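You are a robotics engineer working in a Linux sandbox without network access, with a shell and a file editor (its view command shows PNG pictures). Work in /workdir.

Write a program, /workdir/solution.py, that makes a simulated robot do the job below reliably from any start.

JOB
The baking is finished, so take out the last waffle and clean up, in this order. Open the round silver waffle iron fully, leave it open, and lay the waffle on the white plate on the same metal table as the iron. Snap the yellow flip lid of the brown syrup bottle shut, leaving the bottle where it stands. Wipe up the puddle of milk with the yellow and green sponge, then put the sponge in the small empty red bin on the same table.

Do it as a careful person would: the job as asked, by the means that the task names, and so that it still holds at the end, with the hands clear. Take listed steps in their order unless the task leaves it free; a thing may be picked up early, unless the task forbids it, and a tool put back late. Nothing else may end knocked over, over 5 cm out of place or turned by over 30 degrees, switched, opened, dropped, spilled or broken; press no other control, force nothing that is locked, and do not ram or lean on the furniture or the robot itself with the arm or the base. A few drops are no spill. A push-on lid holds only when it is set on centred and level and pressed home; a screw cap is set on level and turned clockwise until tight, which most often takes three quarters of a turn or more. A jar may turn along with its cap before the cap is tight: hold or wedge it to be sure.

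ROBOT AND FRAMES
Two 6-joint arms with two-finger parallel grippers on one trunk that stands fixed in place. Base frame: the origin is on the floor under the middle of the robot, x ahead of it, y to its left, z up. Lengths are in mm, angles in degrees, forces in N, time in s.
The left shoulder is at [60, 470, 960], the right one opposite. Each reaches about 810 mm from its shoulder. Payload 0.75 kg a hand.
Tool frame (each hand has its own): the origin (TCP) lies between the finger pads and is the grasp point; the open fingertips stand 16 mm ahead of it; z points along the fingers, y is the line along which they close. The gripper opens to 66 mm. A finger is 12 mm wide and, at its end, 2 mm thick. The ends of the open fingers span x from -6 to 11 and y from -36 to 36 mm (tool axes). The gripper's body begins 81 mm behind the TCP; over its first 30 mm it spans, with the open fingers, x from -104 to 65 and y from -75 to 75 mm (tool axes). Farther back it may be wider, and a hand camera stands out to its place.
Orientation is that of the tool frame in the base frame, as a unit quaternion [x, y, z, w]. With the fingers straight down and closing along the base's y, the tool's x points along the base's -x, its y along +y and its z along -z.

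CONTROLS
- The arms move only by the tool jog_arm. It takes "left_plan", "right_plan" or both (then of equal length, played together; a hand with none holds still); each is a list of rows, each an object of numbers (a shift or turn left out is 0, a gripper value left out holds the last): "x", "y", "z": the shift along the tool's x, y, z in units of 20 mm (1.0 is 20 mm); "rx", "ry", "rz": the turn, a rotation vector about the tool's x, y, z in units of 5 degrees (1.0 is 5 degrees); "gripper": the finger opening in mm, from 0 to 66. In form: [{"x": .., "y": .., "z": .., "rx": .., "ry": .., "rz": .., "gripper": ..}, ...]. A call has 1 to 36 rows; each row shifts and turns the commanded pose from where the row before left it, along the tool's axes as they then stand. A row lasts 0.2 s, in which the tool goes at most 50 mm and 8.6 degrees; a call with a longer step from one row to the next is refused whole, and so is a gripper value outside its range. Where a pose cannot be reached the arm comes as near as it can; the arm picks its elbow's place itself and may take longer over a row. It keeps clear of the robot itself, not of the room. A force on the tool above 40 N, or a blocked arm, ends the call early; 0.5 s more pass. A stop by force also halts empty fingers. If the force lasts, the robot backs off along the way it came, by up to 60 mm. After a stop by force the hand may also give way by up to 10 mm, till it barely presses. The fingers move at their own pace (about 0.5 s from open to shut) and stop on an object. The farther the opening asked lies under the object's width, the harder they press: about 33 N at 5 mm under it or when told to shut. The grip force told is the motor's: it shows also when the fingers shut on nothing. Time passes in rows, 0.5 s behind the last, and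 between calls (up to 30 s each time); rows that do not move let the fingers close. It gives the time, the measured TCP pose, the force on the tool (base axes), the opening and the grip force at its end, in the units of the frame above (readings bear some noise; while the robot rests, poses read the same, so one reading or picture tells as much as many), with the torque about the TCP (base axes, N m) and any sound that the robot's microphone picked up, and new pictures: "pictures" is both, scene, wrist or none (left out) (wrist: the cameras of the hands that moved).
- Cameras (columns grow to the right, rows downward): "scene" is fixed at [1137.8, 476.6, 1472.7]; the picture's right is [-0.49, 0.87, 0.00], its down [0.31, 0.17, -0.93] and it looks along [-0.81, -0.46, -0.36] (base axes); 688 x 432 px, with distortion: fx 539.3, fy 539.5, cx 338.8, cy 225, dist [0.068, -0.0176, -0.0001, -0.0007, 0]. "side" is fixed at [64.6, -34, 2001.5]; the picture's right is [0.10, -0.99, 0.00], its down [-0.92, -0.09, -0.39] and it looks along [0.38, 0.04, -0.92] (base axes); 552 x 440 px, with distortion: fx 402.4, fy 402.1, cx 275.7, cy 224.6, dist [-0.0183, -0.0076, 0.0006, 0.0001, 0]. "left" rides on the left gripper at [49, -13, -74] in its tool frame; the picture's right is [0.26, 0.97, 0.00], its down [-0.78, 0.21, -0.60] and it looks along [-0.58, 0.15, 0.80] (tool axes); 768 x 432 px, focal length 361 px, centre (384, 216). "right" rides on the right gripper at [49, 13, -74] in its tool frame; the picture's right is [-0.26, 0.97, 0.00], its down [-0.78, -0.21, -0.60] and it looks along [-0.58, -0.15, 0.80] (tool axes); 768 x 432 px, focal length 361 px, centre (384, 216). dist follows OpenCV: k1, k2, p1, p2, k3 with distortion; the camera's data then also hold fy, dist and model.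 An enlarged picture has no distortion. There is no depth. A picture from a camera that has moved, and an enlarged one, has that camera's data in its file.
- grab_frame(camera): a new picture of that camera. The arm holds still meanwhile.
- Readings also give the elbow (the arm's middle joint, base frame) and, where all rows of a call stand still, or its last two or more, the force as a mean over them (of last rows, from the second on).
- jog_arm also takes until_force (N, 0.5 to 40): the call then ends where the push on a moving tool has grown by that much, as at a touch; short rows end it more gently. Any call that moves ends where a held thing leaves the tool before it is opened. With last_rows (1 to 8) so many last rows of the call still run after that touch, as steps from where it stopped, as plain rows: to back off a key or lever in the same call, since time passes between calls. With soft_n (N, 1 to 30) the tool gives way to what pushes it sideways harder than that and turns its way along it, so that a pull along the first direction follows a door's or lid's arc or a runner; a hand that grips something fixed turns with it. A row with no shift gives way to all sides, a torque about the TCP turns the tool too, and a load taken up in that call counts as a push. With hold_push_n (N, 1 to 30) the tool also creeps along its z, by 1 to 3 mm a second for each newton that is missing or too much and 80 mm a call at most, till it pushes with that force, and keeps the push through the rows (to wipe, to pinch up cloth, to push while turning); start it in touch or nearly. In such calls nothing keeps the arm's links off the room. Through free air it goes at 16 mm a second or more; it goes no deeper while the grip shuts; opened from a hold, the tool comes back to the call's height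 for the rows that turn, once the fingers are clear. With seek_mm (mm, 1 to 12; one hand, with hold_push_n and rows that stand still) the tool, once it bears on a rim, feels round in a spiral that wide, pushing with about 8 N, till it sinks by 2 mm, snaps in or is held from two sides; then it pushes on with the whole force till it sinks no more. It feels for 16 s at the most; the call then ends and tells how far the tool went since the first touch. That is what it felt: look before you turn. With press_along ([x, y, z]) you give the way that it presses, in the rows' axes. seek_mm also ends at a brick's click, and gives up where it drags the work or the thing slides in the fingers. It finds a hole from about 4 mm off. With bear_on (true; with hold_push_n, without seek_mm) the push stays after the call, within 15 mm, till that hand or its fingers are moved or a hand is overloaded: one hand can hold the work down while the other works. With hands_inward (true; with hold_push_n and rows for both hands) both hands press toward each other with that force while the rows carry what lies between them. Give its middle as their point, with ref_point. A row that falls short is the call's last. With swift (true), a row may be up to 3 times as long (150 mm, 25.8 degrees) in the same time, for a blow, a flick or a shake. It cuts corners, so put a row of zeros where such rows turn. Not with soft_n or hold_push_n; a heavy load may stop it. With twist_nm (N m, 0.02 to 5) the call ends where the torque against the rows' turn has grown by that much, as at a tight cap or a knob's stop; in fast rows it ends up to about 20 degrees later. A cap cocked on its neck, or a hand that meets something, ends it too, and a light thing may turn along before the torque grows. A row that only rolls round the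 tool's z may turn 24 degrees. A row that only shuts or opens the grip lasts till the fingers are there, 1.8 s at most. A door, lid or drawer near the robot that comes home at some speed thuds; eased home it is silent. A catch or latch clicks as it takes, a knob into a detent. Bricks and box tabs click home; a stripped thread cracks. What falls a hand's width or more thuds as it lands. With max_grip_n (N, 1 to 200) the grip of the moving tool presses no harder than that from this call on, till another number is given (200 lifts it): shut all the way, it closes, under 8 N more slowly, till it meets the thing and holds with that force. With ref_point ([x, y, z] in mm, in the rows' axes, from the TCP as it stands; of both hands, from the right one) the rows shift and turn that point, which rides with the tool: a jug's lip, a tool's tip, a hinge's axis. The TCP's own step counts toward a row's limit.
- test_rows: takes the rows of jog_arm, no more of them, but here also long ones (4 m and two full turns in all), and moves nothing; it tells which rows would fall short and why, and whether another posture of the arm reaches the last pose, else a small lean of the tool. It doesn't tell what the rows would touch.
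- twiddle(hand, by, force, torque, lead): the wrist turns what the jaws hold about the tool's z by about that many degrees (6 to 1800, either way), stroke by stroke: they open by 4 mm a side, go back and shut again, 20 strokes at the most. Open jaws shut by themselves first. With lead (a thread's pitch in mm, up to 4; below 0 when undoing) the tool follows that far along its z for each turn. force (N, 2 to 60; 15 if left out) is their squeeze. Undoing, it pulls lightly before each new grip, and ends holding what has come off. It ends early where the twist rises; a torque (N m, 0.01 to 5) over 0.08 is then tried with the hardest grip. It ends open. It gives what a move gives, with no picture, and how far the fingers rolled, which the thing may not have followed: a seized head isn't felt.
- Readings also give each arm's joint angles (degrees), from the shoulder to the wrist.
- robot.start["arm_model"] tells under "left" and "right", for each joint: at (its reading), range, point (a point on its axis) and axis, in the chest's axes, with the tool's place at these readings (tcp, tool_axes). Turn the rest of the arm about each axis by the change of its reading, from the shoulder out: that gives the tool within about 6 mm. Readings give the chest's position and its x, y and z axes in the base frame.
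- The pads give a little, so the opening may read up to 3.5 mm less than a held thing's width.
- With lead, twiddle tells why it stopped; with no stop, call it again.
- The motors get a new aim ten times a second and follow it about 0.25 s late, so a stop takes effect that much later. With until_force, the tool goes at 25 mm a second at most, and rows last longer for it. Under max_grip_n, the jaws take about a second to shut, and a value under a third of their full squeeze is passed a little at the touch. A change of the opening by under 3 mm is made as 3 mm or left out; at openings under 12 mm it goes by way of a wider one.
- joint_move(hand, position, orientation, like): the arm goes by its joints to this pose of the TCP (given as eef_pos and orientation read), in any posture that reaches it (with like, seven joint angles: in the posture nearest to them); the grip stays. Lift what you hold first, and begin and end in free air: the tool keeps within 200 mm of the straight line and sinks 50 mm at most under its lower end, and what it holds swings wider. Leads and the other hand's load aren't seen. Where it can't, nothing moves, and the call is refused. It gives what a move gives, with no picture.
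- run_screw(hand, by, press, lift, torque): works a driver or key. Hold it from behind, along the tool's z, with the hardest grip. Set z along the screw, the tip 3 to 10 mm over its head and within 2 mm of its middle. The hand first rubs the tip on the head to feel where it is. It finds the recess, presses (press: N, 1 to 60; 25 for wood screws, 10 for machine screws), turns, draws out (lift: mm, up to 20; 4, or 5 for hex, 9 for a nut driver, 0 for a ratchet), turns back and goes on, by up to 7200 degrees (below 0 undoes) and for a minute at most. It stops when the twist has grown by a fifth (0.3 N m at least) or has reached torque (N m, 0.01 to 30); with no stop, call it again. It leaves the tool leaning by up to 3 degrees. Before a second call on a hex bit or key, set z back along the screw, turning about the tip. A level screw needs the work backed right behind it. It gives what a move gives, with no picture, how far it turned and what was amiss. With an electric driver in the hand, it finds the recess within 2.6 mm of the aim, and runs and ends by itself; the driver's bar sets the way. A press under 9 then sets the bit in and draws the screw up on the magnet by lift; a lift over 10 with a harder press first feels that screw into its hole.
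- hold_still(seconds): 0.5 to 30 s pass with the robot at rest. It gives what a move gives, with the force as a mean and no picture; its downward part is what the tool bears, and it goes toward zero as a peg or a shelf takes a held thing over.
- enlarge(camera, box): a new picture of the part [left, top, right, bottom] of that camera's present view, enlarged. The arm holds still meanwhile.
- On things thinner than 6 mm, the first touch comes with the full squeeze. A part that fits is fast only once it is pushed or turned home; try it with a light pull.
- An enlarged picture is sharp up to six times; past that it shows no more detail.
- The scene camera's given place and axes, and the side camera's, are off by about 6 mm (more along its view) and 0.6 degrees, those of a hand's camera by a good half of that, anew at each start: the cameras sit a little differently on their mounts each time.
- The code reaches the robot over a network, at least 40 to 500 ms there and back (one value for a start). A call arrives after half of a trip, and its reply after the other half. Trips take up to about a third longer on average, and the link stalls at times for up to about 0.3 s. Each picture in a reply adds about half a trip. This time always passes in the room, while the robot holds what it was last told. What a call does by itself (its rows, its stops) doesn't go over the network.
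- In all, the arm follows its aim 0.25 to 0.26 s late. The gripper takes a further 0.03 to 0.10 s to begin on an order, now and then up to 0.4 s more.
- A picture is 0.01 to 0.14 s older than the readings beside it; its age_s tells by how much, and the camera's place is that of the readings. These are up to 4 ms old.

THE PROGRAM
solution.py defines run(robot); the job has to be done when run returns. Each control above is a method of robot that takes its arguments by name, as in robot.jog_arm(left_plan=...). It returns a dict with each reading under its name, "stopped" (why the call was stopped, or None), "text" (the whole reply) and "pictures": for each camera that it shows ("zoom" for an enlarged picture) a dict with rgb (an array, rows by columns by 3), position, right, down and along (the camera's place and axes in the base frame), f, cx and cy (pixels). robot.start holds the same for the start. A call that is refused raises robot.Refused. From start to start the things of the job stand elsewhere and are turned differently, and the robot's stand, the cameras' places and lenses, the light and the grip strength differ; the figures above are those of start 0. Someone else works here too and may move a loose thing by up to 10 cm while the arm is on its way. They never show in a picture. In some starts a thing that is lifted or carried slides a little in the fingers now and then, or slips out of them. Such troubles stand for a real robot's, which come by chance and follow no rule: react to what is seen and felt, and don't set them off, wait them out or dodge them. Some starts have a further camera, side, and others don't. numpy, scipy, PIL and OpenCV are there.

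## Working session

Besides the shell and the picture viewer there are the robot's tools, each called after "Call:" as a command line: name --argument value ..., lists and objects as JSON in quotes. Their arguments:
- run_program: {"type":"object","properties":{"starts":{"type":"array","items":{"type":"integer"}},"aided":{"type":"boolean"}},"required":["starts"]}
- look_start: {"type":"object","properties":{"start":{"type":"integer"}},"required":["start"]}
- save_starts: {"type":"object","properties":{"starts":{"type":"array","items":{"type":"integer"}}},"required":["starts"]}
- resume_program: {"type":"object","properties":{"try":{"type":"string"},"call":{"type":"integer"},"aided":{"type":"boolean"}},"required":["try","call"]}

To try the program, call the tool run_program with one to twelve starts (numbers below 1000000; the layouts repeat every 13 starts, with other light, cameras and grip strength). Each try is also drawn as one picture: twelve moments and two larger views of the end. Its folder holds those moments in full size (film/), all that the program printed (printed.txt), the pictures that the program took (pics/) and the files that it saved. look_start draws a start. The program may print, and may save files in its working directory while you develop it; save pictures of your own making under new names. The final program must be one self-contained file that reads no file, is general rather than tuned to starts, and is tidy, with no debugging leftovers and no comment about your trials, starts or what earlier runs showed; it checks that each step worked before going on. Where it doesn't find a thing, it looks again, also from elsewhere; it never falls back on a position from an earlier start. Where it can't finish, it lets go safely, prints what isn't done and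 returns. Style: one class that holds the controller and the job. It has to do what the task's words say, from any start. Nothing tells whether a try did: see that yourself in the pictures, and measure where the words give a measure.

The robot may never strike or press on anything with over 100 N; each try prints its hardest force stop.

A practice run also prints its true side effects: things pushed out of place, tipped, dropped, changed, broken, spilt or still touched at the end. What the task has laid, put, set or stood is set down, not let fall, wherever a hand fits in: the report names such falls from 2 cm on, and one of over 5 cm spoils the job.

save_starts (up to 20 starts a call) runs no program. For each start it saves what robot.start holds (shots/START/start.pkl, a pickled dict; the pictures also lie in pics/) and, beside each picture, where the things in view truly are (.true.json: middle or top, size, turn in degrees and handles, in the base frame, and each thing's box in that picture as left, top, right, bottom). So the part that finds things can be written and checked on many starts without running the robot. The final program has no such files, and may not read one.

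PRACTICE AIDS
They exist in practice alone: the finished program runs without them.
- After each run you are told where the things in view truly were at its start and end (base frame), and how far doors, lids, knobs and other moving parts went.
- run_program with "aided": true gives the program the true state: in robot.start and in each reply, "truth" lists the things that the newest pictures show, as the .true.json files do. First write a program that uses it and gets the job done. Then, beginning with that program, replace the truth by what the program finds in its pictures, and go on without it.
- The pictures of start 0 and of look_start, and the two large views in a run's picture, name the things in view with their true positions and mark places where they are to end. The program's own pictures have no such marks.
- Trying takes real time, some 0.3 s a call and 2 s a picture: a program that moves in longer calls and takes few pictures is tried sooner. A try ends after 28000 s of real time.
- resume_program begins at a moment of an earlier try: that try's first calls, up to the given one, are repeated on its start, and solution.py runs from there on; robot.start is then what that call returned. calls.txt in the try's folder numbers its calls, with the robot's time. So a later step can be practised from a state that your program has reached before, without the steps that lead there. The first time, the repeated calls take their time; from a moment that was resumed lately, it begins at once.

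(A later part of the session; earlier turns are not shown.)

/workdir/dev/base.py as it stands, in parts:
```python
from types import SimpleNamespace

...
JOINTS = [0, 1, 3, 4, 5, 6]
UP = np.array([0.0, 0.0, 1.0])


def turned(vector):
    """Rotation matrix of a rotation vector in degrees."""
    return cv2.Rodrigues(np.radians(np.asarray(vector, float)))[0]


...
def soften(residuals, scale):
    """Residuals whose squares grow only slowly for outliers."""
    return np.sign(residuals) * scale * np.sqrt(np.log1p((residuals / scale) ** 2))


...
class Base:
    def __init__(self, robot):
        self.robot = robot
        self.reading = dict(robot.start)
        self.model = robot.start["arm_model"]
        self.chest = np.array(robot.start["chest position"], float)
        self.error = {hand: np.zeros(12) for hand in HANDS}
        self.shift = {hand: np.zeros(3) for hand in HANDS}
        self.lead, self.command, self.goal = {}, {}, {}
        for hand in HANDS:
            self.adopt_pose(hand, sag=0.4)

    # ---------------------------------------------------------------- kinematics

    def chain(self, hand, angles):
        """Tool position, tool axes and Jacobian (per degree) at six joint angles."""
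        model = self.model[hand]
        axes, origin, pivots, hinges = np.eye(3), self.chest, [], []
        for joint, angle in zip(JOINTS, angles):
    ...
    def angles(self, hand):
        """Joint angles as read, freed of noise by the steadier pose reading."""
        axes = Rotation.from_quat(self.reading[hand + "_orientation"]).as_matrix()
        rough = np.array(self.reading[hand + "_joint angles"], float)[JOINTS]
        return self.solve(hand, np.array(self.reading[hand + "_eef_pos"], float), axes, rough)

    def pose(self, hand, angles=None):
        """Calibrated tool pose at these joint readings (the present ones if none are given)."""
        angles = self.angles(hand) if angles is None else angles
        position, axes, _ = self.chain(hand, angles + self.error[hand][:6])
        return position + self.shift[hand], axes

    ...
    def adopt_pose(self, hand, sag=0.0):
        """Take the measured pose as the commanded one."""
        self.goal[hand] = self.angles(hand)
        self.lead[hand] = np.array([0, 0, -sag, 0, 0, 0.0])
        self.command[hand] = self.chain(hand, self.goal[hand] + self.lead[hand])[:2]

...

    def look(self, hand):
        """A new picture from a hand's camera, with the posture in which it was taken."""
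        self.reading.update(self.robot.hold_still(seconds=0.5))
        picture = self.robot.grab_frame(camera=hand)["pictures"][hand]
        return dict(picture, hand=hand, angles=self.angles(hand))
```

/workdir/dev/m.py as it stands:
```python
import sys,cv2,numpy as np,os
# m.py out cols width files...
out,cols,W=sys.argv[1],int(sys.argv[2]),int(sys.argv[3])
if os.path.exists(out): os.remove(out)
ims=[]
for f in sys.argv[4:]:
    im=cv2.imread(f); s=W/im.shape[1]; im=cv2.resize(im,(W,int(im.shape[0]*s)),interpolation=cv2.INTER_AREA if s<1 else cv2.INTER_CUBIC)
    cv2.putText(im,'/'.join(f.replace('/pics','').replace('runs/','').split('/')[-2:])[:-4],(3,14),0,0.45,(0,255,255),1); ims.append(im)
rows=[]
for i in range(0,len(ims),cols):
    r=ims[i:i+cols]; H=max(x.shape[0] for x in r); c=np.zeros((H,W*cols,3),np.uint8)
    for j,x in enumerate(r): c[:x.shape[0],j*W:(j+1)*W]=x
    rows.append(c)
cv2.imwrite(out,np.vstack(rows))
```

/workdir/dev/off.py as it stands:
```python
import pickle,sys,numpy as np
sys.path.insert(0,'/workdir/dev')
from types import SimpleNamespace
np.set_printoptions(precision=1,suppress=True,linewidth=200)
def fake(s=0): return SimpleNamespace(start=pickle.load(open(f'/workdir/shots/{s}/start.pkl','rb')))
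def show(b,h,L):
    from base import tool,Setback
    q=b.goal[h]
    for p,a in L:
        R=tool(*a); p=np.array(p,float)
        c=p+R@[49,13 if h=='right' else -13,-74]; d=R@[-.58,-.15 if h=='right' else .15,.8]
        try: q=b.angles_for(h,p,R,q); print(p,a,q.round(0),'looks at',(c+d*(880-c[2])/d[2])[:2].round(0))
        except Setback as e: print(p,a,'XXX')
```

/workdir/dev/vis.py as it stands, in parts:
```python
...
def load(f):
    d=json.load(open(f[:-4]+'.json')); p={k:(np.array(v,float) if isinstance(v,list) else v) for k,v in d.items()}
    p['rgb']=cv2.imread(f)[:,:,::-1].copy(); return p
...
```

Call:
run_program --starts '[4,7,10,21]' --aided true

```text
start 4: the program ran to its end; ended at 115 s after 114 calls; force stops 0; side effects: sponge was laid on the spill, not wiped over it; picture: runs/017_start4/film.png
truly, at the start (base frame, mm): waffle iron lid middle [480.0, -100.0, 925.0], turned to -0.0 degrees (shut 0.0, open 100.0); side plate middle [395.0, 70.0, 860.0], turned -90.0 degrees; maple flavour bottle flip lid middle [340.0, -164.0, 1037.0], turned to 70.0 degrees (shut 0.0, open 150.0); sponge middle [361.0, -354.0, 866.0]; red bin top [505.0, -310.0, 854.0], turned -90.0 degrees; maple flavour bottle middle [340.0, -180.0, 933.0], turned 0.0 degrees; small bin middle [505.0, -310.0, 878.0], turned -90.0 degrees
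truly, at the end (base frame, mm): waffle iron lid middle [480.0, -100.0, 925.0], turned to -0.0 degrees (shut 0.0, open 100.0); side plate middle [395.0, 70.0, 860.0], turned -90.0 degrees; maple flavour bottle flip lid middle [340.0, -164.0, 1037.0], turned to 70.0 degrees (shut 0.0, open 150.0); sponge middle [361.0, -354.0, 866.0]; red bin top [505.0, -310.0, 854.0], turned -90.0 degrees; browning dial middle [490.0, -100.0, 954.0], turned to 0.0 degrees (shut 0.0, open 240.0); waffle iron middle [484.0, -100.0, 876.0], turned -90.0 degrees; rear pull cord middle [488.0, 10.0, 868.0]; front pull cord middle [488.0, 7.0, 865.0]; maple flavour bottle middle [340.0, -180.0, 933.0], turned 0.0 degrees; lid pull block middle [630.0, 40.0, 868.0], turned -90.0 degrees; small bin middle [505.0, -310.0, 878.0], turned -90.0 degrees; batter tub middle [708.0, 137.0, 895.0], turned -90.0 degrees; waffle iron cord middle [756.0, -74.0, 862.0]; paper towel middle [754.0, -69.0, 851.0], its own corners [[560.0, 66.0, 852.0], [560.0, -204.0, 851.0], [949.0, -203.0, 850.0], [946.0, 66.0, 854.0]], 100% lying open
truly, parts that move: waffle iron lid turns from 0 (shut) to 100 (open) degrees: -0 at the start, -0 to -0 on the way, -0 at the end; maple flavour bottle flip lid turns from 0 (shut) to 150 (open) degrees: 70 at the start, 70 to 70 on the way, 70 at the end; browning dial turns from 0 (shut) to 240 (open) degrees: 0 at the start, 0 to 0 on the way, 0 at the end
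[-0.7 -0.4 -1.1] [-0.6  0.6 -1. ] 4.1
[-1.8 -0.8 -0.8] [0.5 0.7 0.9] 4.2
[-0.4 -1.8 -0.4] [-0.6  1.1  0.9] 4.1
[-2.3 -0.3 -4.6] [ 0.3  0.3 -0.9] 3.3
[-1.   1.9  3.2] [-0.9 -0.  -2.4] 4.0
[1.5 0.9 1.4] [4.5 2.8 4.6]

start 7: the program ran to its end; ended at 100 s after 104 calls; force stops 0; side effects: sponge was laid on the spill, not wiped over it; picture: runs/017_start7/film.png
truly, at the start (base frame, mm): waffle iron lid middle [480.0, -100.0, 925.0], turned to -0.0 degrees (shut 0.0, open 100.0); side plate middle [395.0, 70.0, 860.0], turned -90.0 degrees; maple flavour bottle flip lid middle [340.0, -164.0, 1037.0], turned to 70.0 degrees (shut 0.0, open 150.0); sponge middle [354.0, -355.0, 866.0]; red bin top [505.0, -310.0, 854.0], turned -90.0 degrees; maple flavour bottle middle [340.0, -180.0, 933.0], turned 0.0 degrees; small bin middle [505.0, -310.0, 878.0], turned -90.0 degrees
truly, at the end (base frame, mm): waffle iron lid middle [480.0, -100.0, 925.0], turned to -0.0 degrees (shut 0.0, open 100.0); side plate middle [395.0, 70.0, 860.0], turned -90.0 degrees; maple flavour bottle flip lid middle [340.0, -164.0, 1037.0], turned to 70.0 degrees (shut 0.0, open 150.0); sponge middle [354.0, -355.0, 866.0]; red bin top [505.0, -310.0, 854.0], turned -90.0 degrees; browning dial middle [490.0, -100.0, 954.0], turned to 0.0 degrees (shut 0.0, open 240.0); rear pull cord middle [488.0, 10.0, 868.0]; waffle iron middle [484.0, -100.0, 876.0], turned -90.0 degrees; front pull cord middle [488.0, 7.0, 865.0]; maple flavour bottle middle [340.0, -180.0, 933.0], turned 0.0 degrees; lid pull block middle [630.0, 40.0, 868.0], turned -90.0 degrees; small bin middle [505.0, -310.0, 878.0], turned -90.0 degrees; batter tub middle [708.0, 137.0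, 895.0], turned -90.0 degrees; waffle iron cord middle [756.0, -74.0, 862.0]; paper towel middle [754.0, -69.0, 851.0], its own corners [[560.0, 66.0, 852.0], [560.0, -204.0, 851.0], [949.0, -203.0, 850.0], [946.0, 66.0, 854.0]], 100% lying open
truly, parts that move: waffle iron lid turns from 0 (shut) to 100 (open) degrees: -0 at the start, -0 to -0 on the way, -0 at the end; maple flavour bottle flip lid turns from 0 (shut) to 150 (open) degrees: 70 at the start, 70 to 70 on the way, 70 at the end; browning dial turns from 0 (shut) to 240 (open) degrees: 0 at the start, 0 to 0 on the way, 0 at the end
[-2.4 -1.8 -1.9] [ 0.5  0.4 -0.1] 1.5
[-1.8 -0.2 -1.8] [-0.3 -0.6 -0.9] 2.2
[-0.2  0.5 -1.6] [-0.1  0.3  0.3] 2.3
[-1.7  0.7 -3.1] [-1.3 -0.2 -2.9] 3.8
[0.5 0.3 1.6] [-0.2  0.5  0.6] 0.8
[1.6 0.9 1.5] [4.3 3.1 5.8]

start 10: the program ran to its end; ended at 122 s after 110 calls; force stops 0; side effects: sponge was laid on the spill, not wiped over it; picture: runs/017_start10/film.png
truly, at the start (base frame, mm): waffle iron lid middle [480.0, -150.0, 925.0], turned to -0.0 degrees (shut 0.0, open 100.0); side plate middle [374.0, 98.0, 860.0], turned 3.0 degrees; maple flavour bottle flip lid middle [340.0, -214.0, 1037.0], turned to 70.0 degrees (shut 0.0, open 150.0); sponge middle [360.0, -397.0, 866.0]; red bin top [505.0, -360.0, 854.0], turned -90.0 degrees; maple flavour bottle middle [340.0, -230.0, 933.0], turned 0.0 degrees; small bin middle [505.0, -360.0, 878.0], turned -90.0 degrees; browning dial middle [490.0, -150.0, 954.0], turned to 0.0 degrees (shut 0.0, open 240.0); skewer fork middle [632.0, 624.0, 871.0], turned -91.0 degrees
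truly, at the end (base frame, mm): waffle iron lid middle [480.0, -150.0, 925.0], turned to -0.0 degrees (shut 0.0, open 100.0); side plate middle [374.0, 98.0, 860.0], turned 3.0 degrees; maple flavour bottle flip lid middle [340.0, -214.0, 1037.0], turned to 70.0 degrees (shut 0.0, open 150.0); sponge middle [360.0, -397.0, 866.0]; red bin top [505.0, -360.0, 854.0], turned -90.0 degrees; browning dial middle [490.0, -150.0, 954.0], turned to 0.0 degrees (shut 0.0, open 240.0); waffle iron middle [484.0, -150.0, 876.0], turned -90.0 degrees; front pull cord middle [485.0, -51.0, 860.0]; rear pull cord middle [491.0, -41.0, 865.0]; maple flavour bottle middle [340.0, -230.0, 933.0], turned 0.0 degrees; lid pull block middle [630.0, -10.0, 868.0], turned -90.0 degrees; small bin middle [505.0, -360.0, 878.0], turned -90.0 degrees; batter tub middle [708.0, 87.0, 895.0], turned -90.0 degrees; waffle iron cord middle [756.0, -124.0, 862.0]; paper towel middle [754.0, -119.0, 851.0], its own corners [[560.0, 16.0, 851.0], [560.0, -254.0, 851.0], [949.0, -253.0, 850.0], [946.0, 16.0, 854.0]], 100% lying open; paper towel middle [728.0, -340.0, 850.0], its own corners [[558.0, -230.0, 850.0], [558.0, -450.0, 850.0], [898.0, -450.0, 850.0], [898.0, -230.0, 850.0]], 100% lying open
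truly, parts that move: waffle iron lid turns from 0 (shut) to 100 (open) degrees: -0 at the start, -0 to -0 on the way, -0 at the end; maple flavour bottle flip lid turns from 0 (shut) to 150 (open) degrees: 70 at the start, 70 to 70 on the way, 70 at the end; browning dial turns from 0 (shut) to 240 (open) degrees: 0 at the start, 0 to 0 on the way, 0 at the end
[-2.6 -2.3 -1.9] [ 0.3 -0.1 -1. ] 1.8
[-1.5 -0.3 -0.6] [ 0.4  0.1 -0.3] 2.8
[-2.3 -1.5  1. ] [-1.1  1.4  0.7] 4.4
[-1.2  1.8 -6.5] [-0.8 -1.3 -0.5] 4.5
[0.3 0.7 2.7] [-0.2  0.3  1. ] 4.5
[1.7 1.3 1.8] [4.1 5.2 6.5]

start 21: the program ran to its end; ended at 119 s after 106 calls; force stops 0; side effects: sponge was laid on the spill, not wiped over it; picture: runs/017_start21/film.png
truly, at the start (base frame, mm): waffle iron lid middle [480.0, -100.0, 925.0], turned to -0.0 degrees (shut 0.0, open 100.0); side plate middle [385.0, 133.0, 860.0], turned -84.0 degrees; maple flavour bottle flip lid middle [340.0, -164.0, 1037.0], turned to 70.0 degrees (shut 0.0, open 150.0); sponge middle [370.0, -360.0, 866.0]; red bin top [505.0, -310.0, 854.0], turned -90.0 degrees; maple flavour bottle middle [340.0, -180.0, 933.0], turned 0.0 degrees; small bin middle [505.0, -310.0, 878.0], turned -90.0 degrees
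truly, at the end (base frame, mm): waffle iron lid middle [480.0, -100.0, 925.0], turned to -0.0 degrees (shut 0.0, open 100.0); side plate middle [385.0, 133.0, 860.0], turned -84.0 degrees; maple flavour bottle flip lid middle [340.0, -164.0, 1037.0], turned to 70.0 degrees (shut 0.0, open 150.0); sponge middle [370.0, -360.0, 866.0]; red bin top [505.0, -310.0, 854.0], turned -90.0 degrees; browning dial middle [490.0, -100.0, 954.0], turned to 0.0 degrees (shut 0.0, open 240.0); waffle iron middle [484.0, -100.0, 876.0], turned -90.0 degrees; front pull cord middle [485.0, -1.0, 860.0]; rear pull cord middle [491.0, 9.0, 865.0]; maple flavour bottle middle [340.0, -180.0, 933.0], turned 0.0 degrees; lid pull block middle [630.0, 40.0, 868.0], turned -90.0 degrees; small bin middle [505.0, -310.0, 878.0], turned -90.0 degrees; batter tub middle [708.0, 137.0, 895.0], turned -90.0 degrees; waffle iron cord middle [756.0, -74.0, 862.0]; paper towel middle [754.0, -69.0, 851.0], its own corners [[560.0, 66.0, 851.0], [560.0, -204.0, 851.0], [949.0, -203.0, 850.0], [946.0, 66.0, 854.0]], 100% lying open; paper towel middle [728.0, -290.0, 850.0], its own corners [[558.0, -180.0, 850.0], [558.0, -400.0, 850.0], [898.0, -400.0, 850.0], [898.0, -180.0, 850.0]], 100% lying open
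truly, parts that move: waffle iron lid turns from 0 (shut) to 100 (open) degrees: -0 at the start, -0 to -0 on the way, -0 at the end; maple flavour bottle flip lid turns from 0 (shut) to 150 (open) degrees: 70 at the start, 70 to 70 on the way, 70 at the end; browning dial turns from 0 (shut) to 240 (open) degrees: 0 at the start, 0 to 0 on the way, 0 at the end
[-1.2 -1.5 -1.8] [ 0.1 -0.5 -0.6] 2.8
[-0.8 -0.8 -1.8] [0.2 0.7 0.5] 2.8
[-0.4 -0.4 -0.7] [-0.4 -0.4 -0.7] 0.0
[-1.8  0.5 -3.3] [-1.6 -0.5 -0.1] 4.5
[-1.4  0.1  0.5] [-0.1 -0.1 -3. ] 4.5
[1.5 0.8 1.4] [4.  2.5 5.9]
```

```bash
cd /workdir && python3 dev/m.py view/a.png 5 380 $(ls runs/017_start4/pics/*.png | tail -29)
```

```text
(no output)
```

View /workdir/view/a.png

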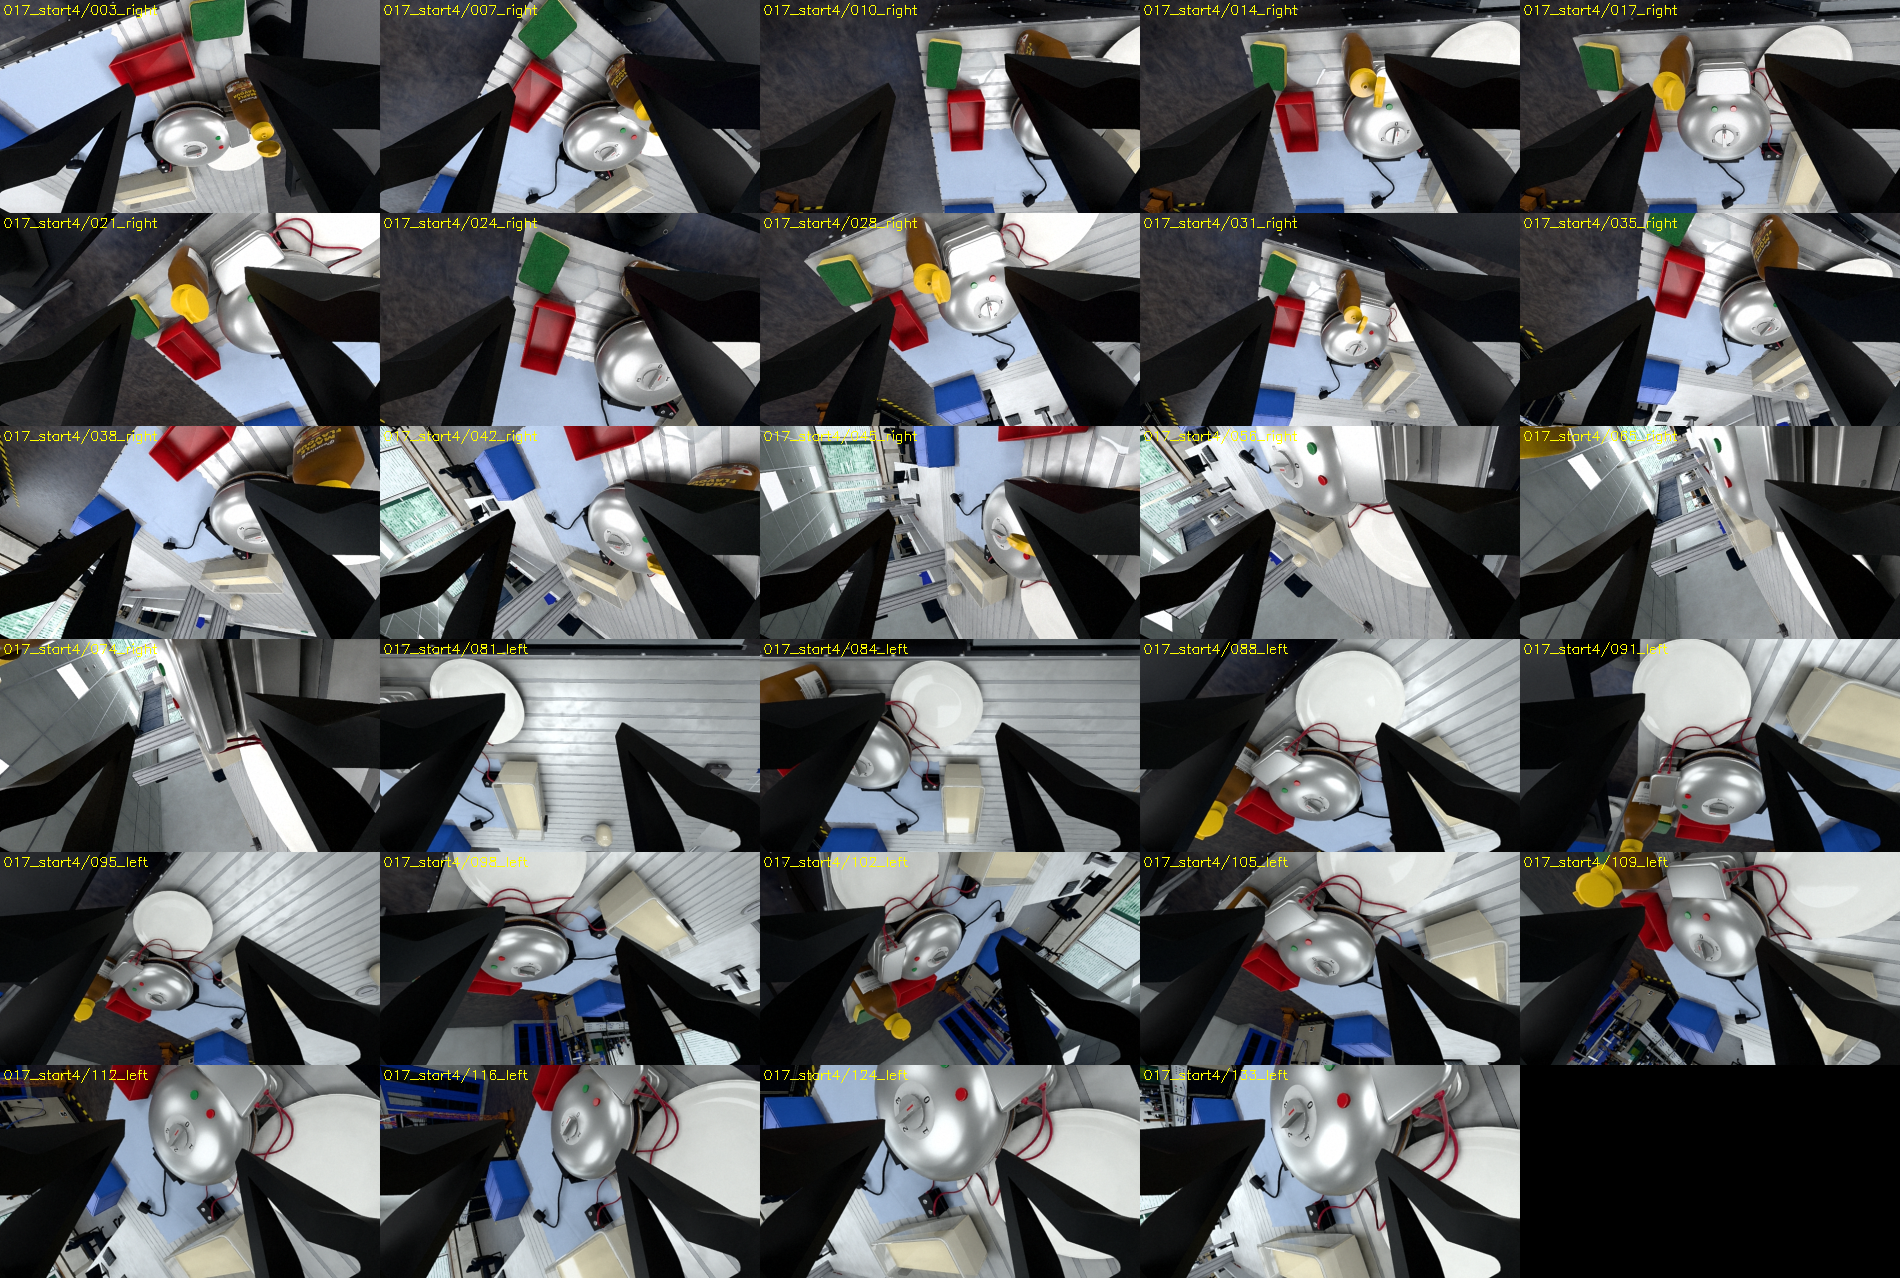

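```bash
cd /workdir && cat > /tmp/t.py <<'E'
import pickle,numpy as np,cv2
rows=[]
for s in (4,10):
    d=pickle.load(open(f'runs/017_start{s}/log.pkl','rb')); r=[]
    for h in('right','left'):
        G=np.array([l['rgb'].max(2) for l in d['log'] if l['hand']==h]); m=np.sort(G,0)[-2]
        m=(np.sqrt(m/255)*255).astype(np.uint8); r.append(m)
    rows.append(np.hstack(r))
d=pickle.load(open(f'runs/017_start10/log.pkl','rb'))
m=np.mean([l['rgb'].mean(2) for l in d['log'] if l['hand']=='left'],0); m=np.clip(m*4,0,255).astype(np.uint8)
rows.append(cv2.resize(m[90:240,192:576],None,fx=4,fy=4,interpolation=cv2.INTER_CUBIC))
cv2.imwrite('view/a.png',np.vstack(rows))
E
python3 /tmp/t.py
```

```text
(no output)
```

View /workdir/view/a.png

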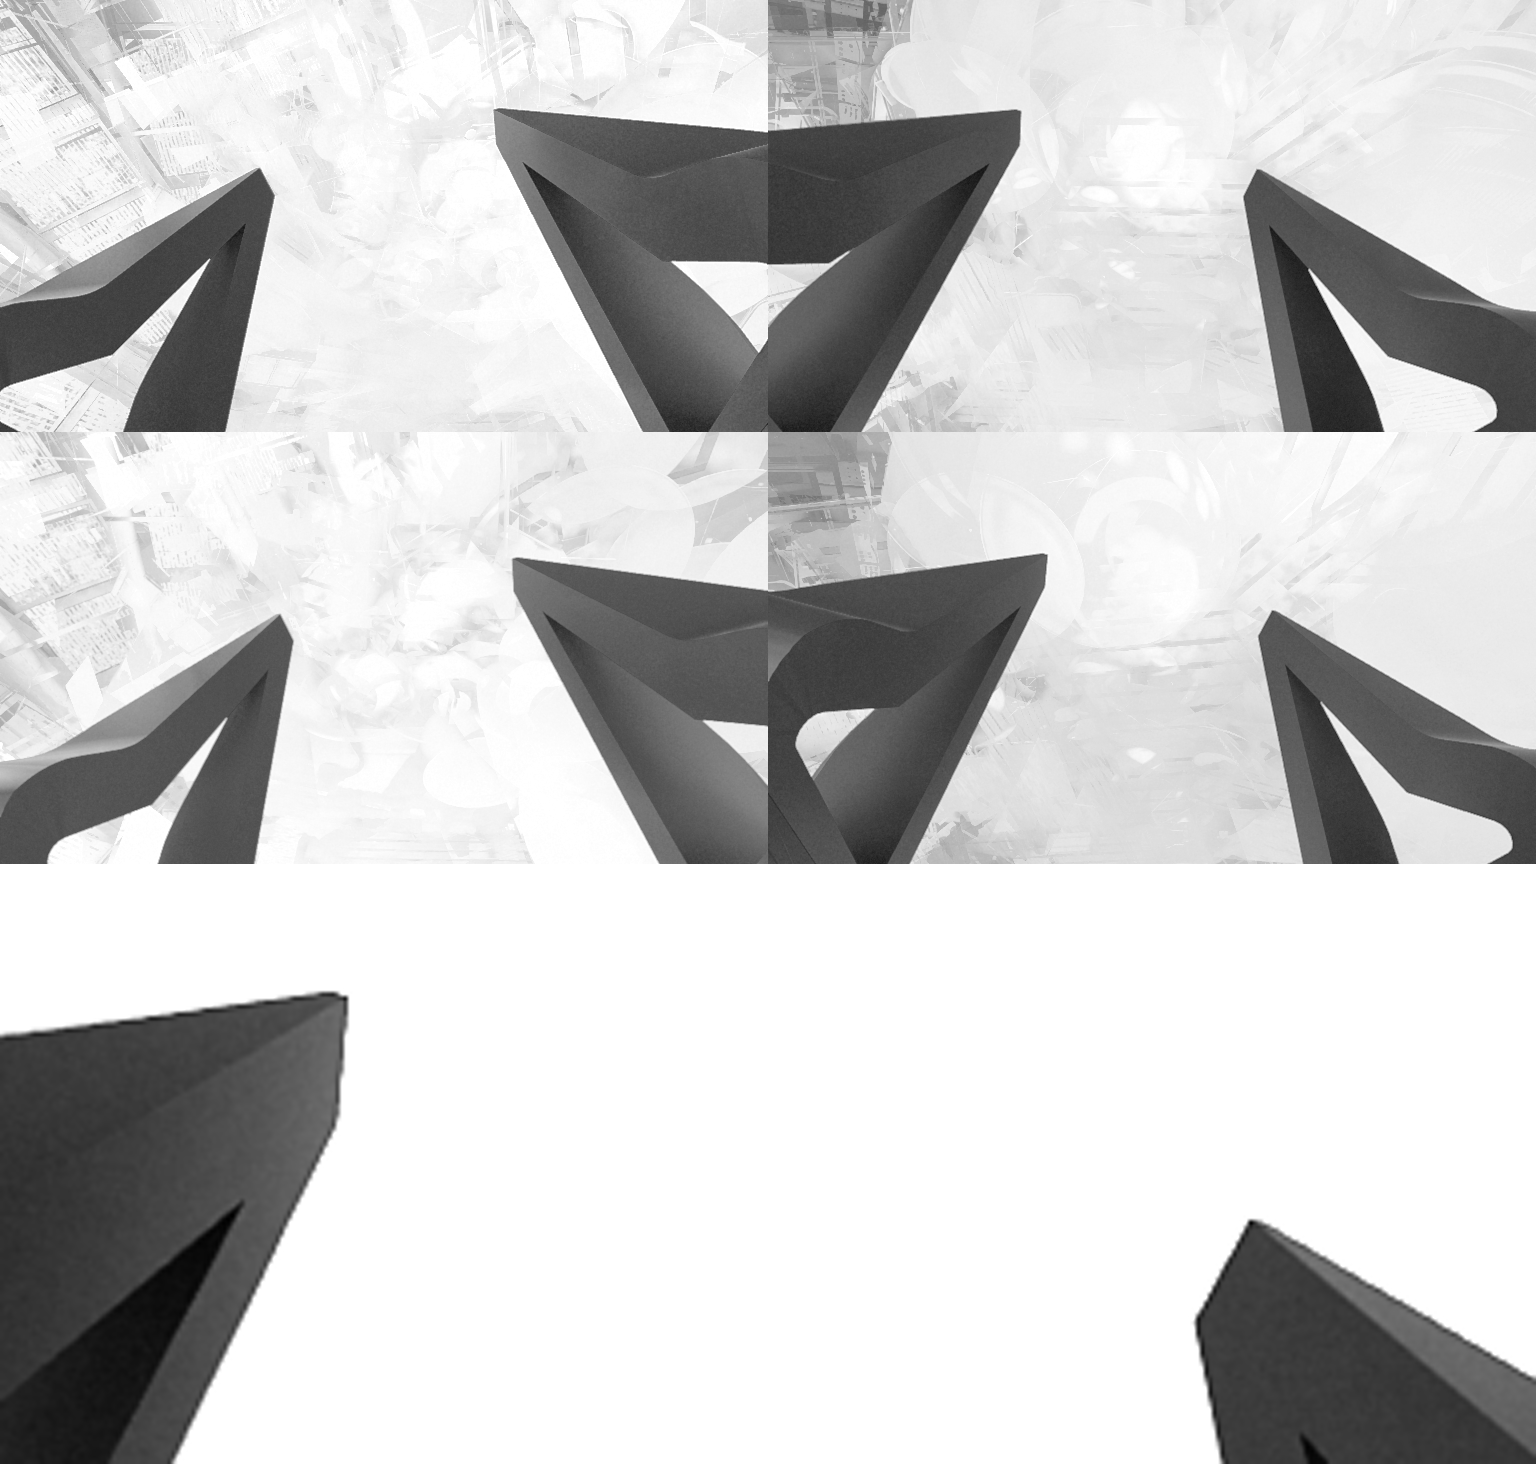

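```bash
cd /workdir && cat > /tmp/t.py <<'E'
import pickle,numpy as np,cv2
from scipy.spatial.transform import Rotation as Rot
np.set_printoptions(precision=2,suppress=True,linewidth=200)
O=[]
for s in range(59):
    d=pickle.load(open(f'shots/{s}/start.pkl','rb')); p=d['pictures']['left']; R=Rot.from_quat(d['left_orientation']).as_matrix(); c=R.T@(p['position']-d['left_eef_pos']); A=R.T@np.stack([p['right'],p['down'],p['along']],1)
    g=cv2.GaussianBlur(p['rgb'].max(2),(0,0),.7); o=[]
    for sg in(-1,1):
        v=A.T@(np.array([6,33*sg,16])-c); uv=np.array([p['cx'],p['cy']])+p['f']*v[:2]/v[2]
        x0,y0=(uv-45).astype(int); w=g[y0:y0+90,x0:x0+90]; m=w<.4*np.percentile(w,80)
        n,l,st,_=cv2.connectedComponentsWithStats(m.astype(np.uint8)); ys,xs=np.nonzero(l==1+st[1:,4].argmax())
        i=np.argmax(-ys-.6*sg*xs); r=A@[(xs[i]+x0-p['cx'])/p['f'],(ys[i]+y0-p['cy'])/p['f'],1]; o+=list((c+r*(16-c[2])/r[2])[:2])
    O.append(o+[p['f'],p['cx'],p['cy'],*c])
O=np.array(O); print(np.median(O,0),O.mean(0),O.std(0)); print((O[:,3]-O[:,1]).std(),(O[:,2]-O[:,0]).std())
E
python3 /tmp/t.py
```

```text
[  8.12 -33.74   7.75  33.45 361.   384.   216.    48.62 -12.86 -73.99] [  8.13 -33.7    7.88  32.87 361.   384.   216.    48.63 -12.87 -73.96] [2.74 2.69 2.77 2.55 0.   0.   0.   0.26 0.19 0.22]
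2.404709217486611 0.32906550488960684
```

```bash
cd /workdir && python3 - <<'E'
s=open('dev/base.py').read()
a=s.index('    def look(self')
s=s[:a]+'''    # -------------------------------------------------------------------- vision

    def look(self, hand):
        """A new picture from a hand's camera, with the posture in which it was taken."""
        self.reading.update(self.robot.hold_still(seconds=0.5))
        picture = self.robot.grab_frame(camera=hand)["pictures"][hand]
        return self.placed(SimpleNamespace(hand=hand, angles=self.angles(hand), rgb=picture["rgb"]))

    def lens(self, hand):
        """Calibrated place and axes of a hand's camera in the tool frame."""
        place, axes = self.mount[hand]
        return place + self.error[hand][6:9], axes @ turned(self.error[hand][9:12])

    def placed(self, view):
        """Give a view its camera's place and the matrix that takes directions to pixels."""
        position, axes = self.pose(view.hand, view.angles)
        place, facing = self.lens(view.hand)
        view.eye = position + axes @ place
        view.matrix = self.optics[view.hand] @ (axes @ facing).T
        return view

    @staticmethod
    def project(view, points):
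        """Pixels of points."""
        pixels = (points - view.eye) @ view.matrix.T
        return pixels[..., :2] / np.maximum(pixels[..., 2:], 1.0)

    @staticmethod
    def rays(view, pixels):
        """Unit directions through pixels."""
        back = np.linalg.inv(view.matrix)
        rays = pixels @ back[:, :2].T + back[:, 2]
        return rays / np.linalg.norm(rays, axis=-1, keepdims=True)

    def at_height(self, view, pixels, height):
        """The points at a height that pixels show."""
        rays = self.rays(view, pixels)
        return view.eye + rays * (height - view.eye[2]) / np.minimum(rays[..., 2:], -0.02)

    def gaps(self, one, other, pixels, partners):
        """By how many pixels the rays of matched features miss each other."""
        base = other.eye - one.eye
        first, second = self.rays(one, pixels), self.rays(other, partners)
        spread = np.sqrt((np.cross(base, first) ** 2 + np.cross(base, second) ** 2).sum(1))
        return self.optics[one.hand][0, 0] * (np.cross(base, first) * second).sum(1) / spread

    def matched_features(self, views):
        """Features that pairs of views share."""
        sift, found, pairs = cv2.SIFT_create(1500, contrastThreshold=0.02), [], []
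        for view in views:
            grey = cv2.GaussianBlur(cv2.cvtColor(view.rgb, cv2.COLOR_RGB2GRAY), (0, 0), 0.7)
            keys, marks = sift.detectAndCompute(grey, np.uint8(~self.fingers[view.hand]))
            if len(keys) < 10:
                continue
            pixels = np.array([key.pt for key in keys])
            for other, its_pixels, its_marks in found:
                best = [a for a, b in cv2.BFMatcher().knnMatch(marks, its_marks, 2) if a.distance < 0.7 * b.distance]
                here, there = pixels[[m.queryIdx for m in best]], its_pixels[[m.trainIdx for m in best]]
                likely = np.abs(self.gaps(view, other, here, there)) < 25
                if likely.sum() > 8:
                    pairs.append((view, other, here[likely], there[likely]))
            found.append((view, pixels, marks))
        return pairs

    def finger_corners(self, hand, views):
        """Mark the open fingers, which are dark in all views, and give the pixels of their corners."""
        bright = np.sort([view.rgb.max(2) for view in views], 0)[-2]
        dark = cv2.medianBlur(bright, 3) < 0.35 * np.median(bright)
        _, labels, stats, middles = cv2.connectedComponentsWithStats(np.uint8(dark))
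        both = sorted(1 + np.argsort(stats[1:, 4])[-2:], key=lambda label: middles[label, 0])
        self.fingers[hand] = cv2.dilate(np.uint8(np.isin(labels, both)), np.ones((9, 9), np.uint8)) > 0
        corners = []
        for label, inward in zip(both, (0.6, -0.6)):
            pixels = np.argwhere(labels == label)[:, ::-1]
            corners.append(pixels[np.argmax(pixels @ [inward, -1])])
        return np.array(corners)

    def calibrate(self, hand, views):
        """Fit the joints' offsets and the camera's mount so that the views agree with each other."""
        corners = self.finger_corners(hand, views)
        pairs = self.matched_features(views)
        expected = np.array([0.3, 0.3, 0.3, 3, 3, 3, 3, 3, 3, 0.2, 0.2, 0.2])

        def misfit(error, scale):
            self.error[hand] = error
            for view in views:
                self.placed(view)
            place, facing = self.lens(hand)
            tips = self.project(SimpleNamespace(eye=place, matrix=self.optics[hand] @ facing.T), FINGER_CORNERS)
            gaps = np.concatenate([self.gaps(*pair) for pair in pairs])
            return np.r_[soften(gaps, scale), soften((tips - corners).ravel(), 10.0), error / expected]

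        for scale in (5.0, 2.0, 0.8):
            self.error[hand] = least_squares(misfit, self.error[hand], args=(scale,), max_nfev=12, x_scale=expected).x
        print(hand,self.error[hand],sum(len(p[2]) for p in pairs),np.median(np.abs(np.concatenate([self.gaps(*pair) for pair in pairs]))).round(2))
        upright = [view.angles for view in views if self.pose(hand, view.angles)[1][2, 2] < -0.9]
        self.shift[hand] += np.mean([self.chain(hand, at)[0] - self.pose(hand, at)[0] for at in upright], 0)
        for view in views:
            self.placed(view)
'''
s=s.replace('''            self.adopt_pose(hand, sag=0.4)
''','''            self.adopt_pose(hand, sag=0.4)
            picture = robot.start["pictures"][hand]
            position, axes = self.pose(hand)
            facing = np.transpose([picture["right"], picture["down"], picture["along"]])
            self.mount[hand] = axes.T @ (picture["position"] - position), axes.T @ facing
            self.optics[hand] = np.array([[picture["f"], 0, picture["cx"] - 0.5],
                                          [0, picture["f"], picture["cy"] - 0.5], [0, 0, 1]])
''').replace('''self.goal = {}, {}, {}
''','''self.goal = {}, {}, {}
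        self.mount, self.optics, self.fingers, self.white = {}, {}, {}, {}
''').replace('''UP = np.array([0.0, 0.0, 1.0])
''','''UP = np.array([0.0, 0.0, 1.0])
FINGER_CORNERS = np.array([[8.0, -33.5, 16.0], [8.0, 33.5, 16.0]])
''')
open('dev/base.py','w').write(s)
E
cat > dev/c1.py <<'E'
from off import *
from base import *
import time
out=[];G=[]
for s in (4,7,10,21):
    d=pickle.load(open(f'/workdir/runs/017_start{s}/log.pkl','rb')); b=Base(SimpleNamespace(start=d['start']))
    y=[t for t in d['start']['truth'] if t['name']=='waffle iron lid'][0]['pivot'][1]; VV={}
    for h,n in(('right',13),('left',11)):
        V=[b.placed(SimpleNamespace(hand=h,angles=l['angles'],rgb=l['rgb'],lag=l['cmd']-l['angles'])) for l in d['log'] if l['hand']==h]
        t=time.time(); b.calibrate(h,V[:n]); [b.placed(v) for v in V]; VV[h]=V; g=[]
        for v in V[:14]:
            c=b.project(v,np.array([424,y,945.])); z=np.linalg.norm(v.eye-[424,y,945]); k=361*45/z/60
            g.append(cv2.warpAffine(v.rgb[:,:,::-1],np.array([[k,0,c[0]-60*k],[0,k,c[1]-60*k]]),(120,120),flags=cv2.WARP_INVERSE_MAP|cv2.INTER_LINEAR))
        G.append(np.hstack(g+[g[0]*0]*(14-len(g))))
    out.append((s,y,b,VV))
print(time.time()-t)
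cv2.imwrite('/workdir/view/a.png',np.vstack(G)); pickle.dump(out,open('/tmp/cal.pkl','wb'))
E
cd dev && python3 c1.py
```

```text
right [ 0.   0.2  0.   3.2  2.4  3.6 -0.9  2.2 -1.   0.1 -0.1  0.1] 2569 0.44
left [ 0.  -0.4  0.3  1.5 -1.3 -0.3  0.9  3.8 -0.1 -0.2  0.1  0. ] 2363 0.42
right [-0.   0.5 -0.3  4.2  0.8 -0.4 -3.5 -2.8  2.2 -0.1  0.   0.1] 2699 0.41
left [-0.   0.3 -0.2  3.1 -1.7 -0.  -0.8 -2.3 -0.6 -0.1 -0.1 -0.2] 1621 0.42
right [ 0.   0.1  0.2  0.8  0.8 -1.1  3.8 -3.5  0.6  0.3 -0.2 -0.1] 2684 0.4
left [ 0.  -0.5 -0.2 -0.6  1.2 -5.2  3.4 -2.9 -2.2  0.   0.2  0. ] 2310 0.44
right [ 0.   0.3  0.2  2.2 -0.9 -2.8 -3.9  0.3  5.2 -0.3 -0.1  0.1] 2736 0.42
left [-0.   0.1  0.   1.9  0.1 -1.1 -3.2 -4.1  0.1  0.  -0.  -0. ] 2137 0.41
4.669743299484253
```

View /workdir/view/a.png

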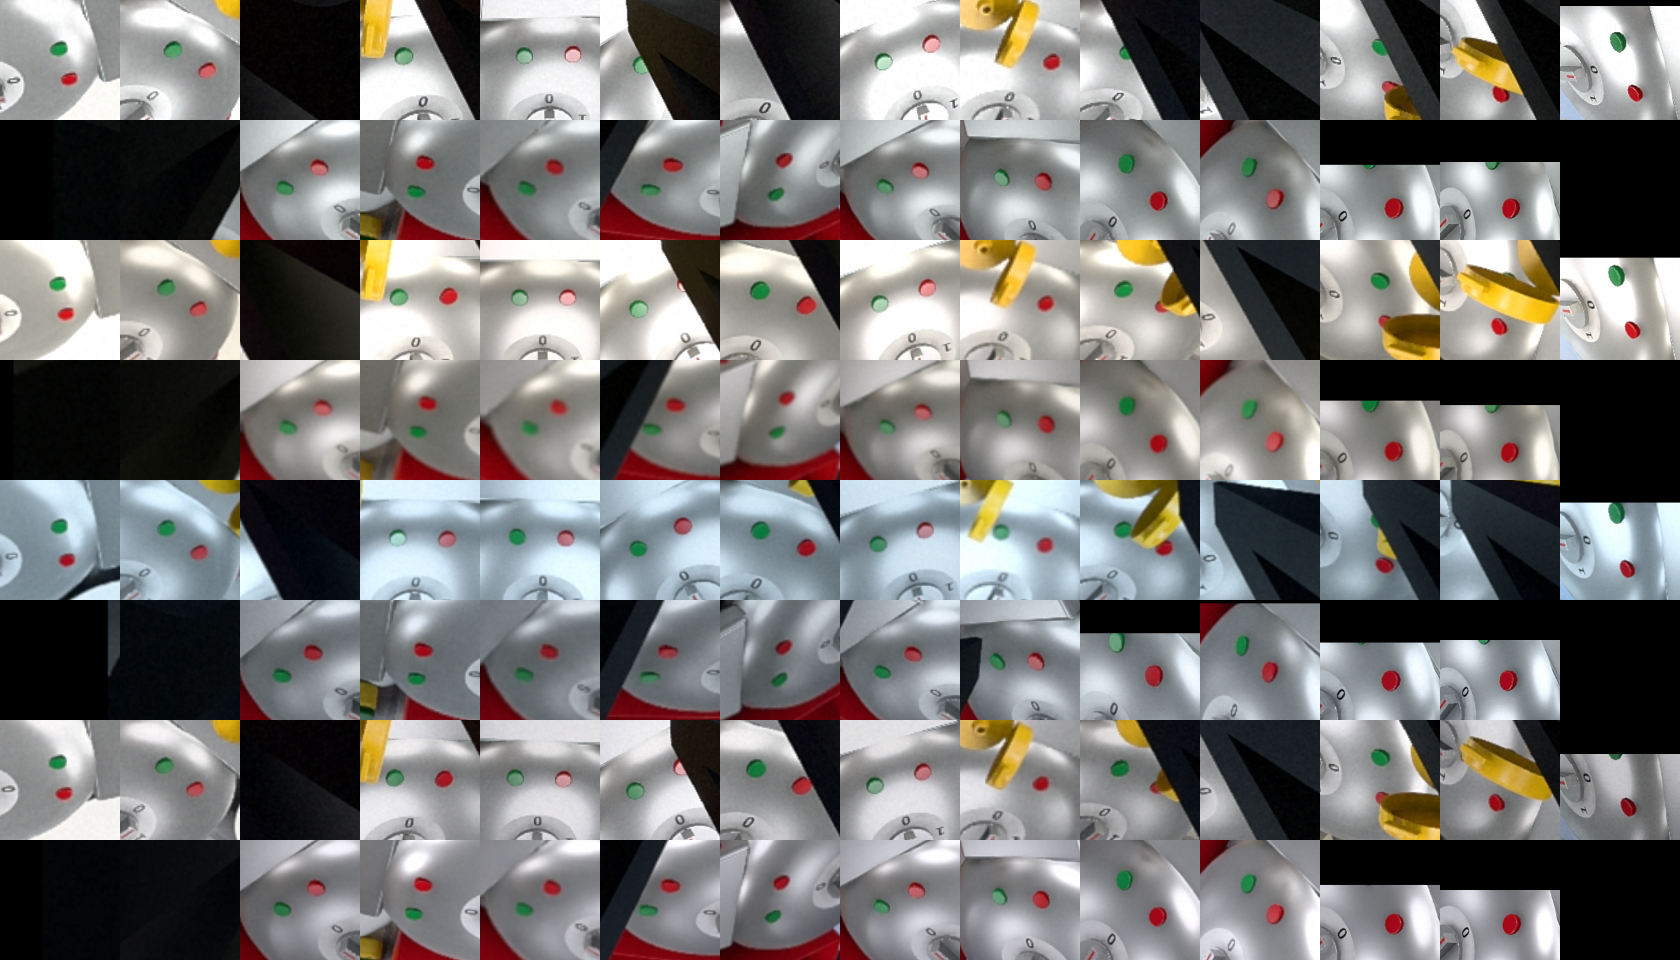

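```bash
cd /workdir && cat >> dev/base.py <<'E'
        samples = np.concatenate([view.rgb[::4, ::4].reshape(-1, 3) for view in views]).astype(float)
        pale = samples[(samples.min(1) > 70) & (samples.max(1) < np.minimum(235, 1.5 * samples.min(1)))]
        self.white[hand] = np.median(pale / pale.mean(1, keepdims=True), 0)

    def colours(self, view, blur=0.8):
        """Smoothed and white-balanced red, green and blue of a view."""
        smooth = cv2.GaussianBlur(view.rgb.astype(np.float32), (0, 0), blur)
        return np.float32(smooth / self.white[view.hand] + 4).transpose(2, 0, 1)

    def lamp_spots(self, view, sign):
        """Middle and radius, in pixels, of small red (sign 1) or green (-1) spots on bright metal."""
        red, green, blue = self.colours(view)
        tint = sign * np.log(red / green)
        metal = (np.abs(np.log(red / blue)) < 0.3) & (np.abs(tint) < 0.12) & (green > 45) & ~self.fingers[view.hand]
        spots = []
        for outline in cv2.findContours(np.uint8((tint > 0.11) & (red + green > 70)), cv2.RETR_EXTERNAL, 1)[0]:
            area = cv2.contourArea(outline)
            if not 12 < area < 2500:
                continue
            middle, sizes, _ = cv2.fitEllipse(outline)
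            radius = max(sizes) / 2
            ring = np.int32(middle + (1.3 * radius + 2) * CIRCLE[:, :2])
            if min(sizes) > 0.8 * radius and area > 0.7 * np.prod(sizes) and np.all((ring >= 0) & (ring < metal.shape[::-1])):
                if metal[ring[:, 1], ring[:, 0]].mean() > 0.9:
                    spots.append((np.array(middle), radius))
        return spots

    def lamp_place(self, views, sign):
        """The point at which the most views agree on a lamp of that colour, or None."""
        sights = [(view, *spot) for view in views for spot in self.lamp_spots(view, sign)]

        def meeting(some):
            across = [np.eye(3) - np.outer(*[self.rays(view, pixel)] * 2) for view, pixel, _ in some]
            return np.linalg.lstsq(np.vstack(across), np.hstack([a @ s[0].eye for a, s in zip(across, some)]), rcond=None)[0]

        def agrees(point, view, pixel, radius):
            size = radius * (view.matrix[2] @ (point - view.eye)) / self.optics[view.hand][0, 0]
            return np.linalg.norm(self.project(view, point) - pixel) < 0.6 * radius and 4 < size < 10

        best = []
        for pair in combinations(sights, 2):
            if pair[0][0] is not pair[1][0]:
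                point = meeting(pair)
                best = max(best, [sight for sight in sights if agrees(point, *sight)], key=len)
        return meeting(best) if len(best) >= 3 else None
E
sed -i 's/^from types import/from itertools import combinations\nfrom types import/; s/^FINGER_CORNERS.*/&\nCIRCLE = np.array([[np.cos(a), np.sin(a), 0.0] for a in np.radians(np.arange(0, 360, 5))])/' dev/base.py
cat > dev/c2.py <<'E'
from off import *
from base import *
for s,y,b,VV in pickle.load(open('/tmp/cal.pkl','rb')):
    for h,V in VV.items():
        L=[b.lamp_place(V,sg) for sg in(1,-1)]; e=[]
        for v in V:
            x=[np.linalg.norm(np.cross(b.rays(v,p),X-v.eye)) for sg,X in zip((1,-1),L) for p,r in b.lamp_spots(v,sg)]
            e.append('/'.join('%.1f'%k if k<20 else 'x' for k in x) or '-')
        print(s,h[0],(L[0]+L[1])/2-[0,y,0],L[0]-L[1],' '.join(e))
E
cd dev; python3 c1.py >/dev/null; python3 c2.py
```

```text
4 r [420.7   6.5 943.7] [-0.4 36.6 -0.1] 1.7/2.0 0.8/1.1 - 0.4 1.0/0.9 - - 0.5/0.9 0.4 - x x - 0.4/x/0.4 0.2/0.4 -
4 l [423.5   1.6 944.5] [ 0.3 36.3  0.1] - - 0.6/0.4 0.2/0.1 0.9/0.9 x/0.4/0.3 0.3/0.4 x/0.1/0.1 0.4/0.4 x/x/0.5/0.5 0.7/1.0 0.5 0.5
7 r [422.6   3.  942.7] [-0.9 36.7 -0.2] 0.3/0.4 0.4/0.5 - 0.2/0.5 0.6/0.5 0.6 0.3 0.3/0.7 0.3 x/0.4 - x/0.5/x x 0.6/x/0.4 0.7/0.4 -
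7 l [424.9   3.  944.6] [ 0.3 36.5  0. ] - - 0.7/0.7 0.7/0.5 0.2/0.2 - 0.7/0.5 x/0.3/0.2 0.1/0.2 x/0.3/x/0.1 0.6/0.6 0.2 x/0.7
10 r [421.6   1.2 945.9] [-0.1 36.1 -0.1] 1.8/1.8 0.8/0.7 - 0.1/1.1 0.9/0.7 0.6/0.5 0.5/0.5 x/1.0/0.7 0.3 x x - x x/0.1/x 0.4 -
10 l [423.8  -3.5 946.5] [-0.1 37.   0.5] - - 0.3/0.2 0.3/0.1 1.0/1.0 - 0.4/0.2 x/0.3/0.2 0.3 x/x/0.6 0.5/0.8 0.4 0.2
21 r [423.   -0.5 943.8] [-0.6 36.6 -0. ] 0.2/0.9 0.4/0.2 - 0.3/0.3 0.3/0.3 0.3 0.1 x/0.3/x/0.3 0.5 0.2 - 0.3 0.6 x/x/0.4/x 0.5 -
21 l [422.5  -0.9 944.2] [ 0.2 36.5  0.4] - - 0.2/0.2 0.3/0.3 0.8/0.7 x/x 1.1/0.8 x/0.3/0.3 x/0.1/0.2 x/0.5/x/0.5 0.3/0.6 0.7 x/0.5
```

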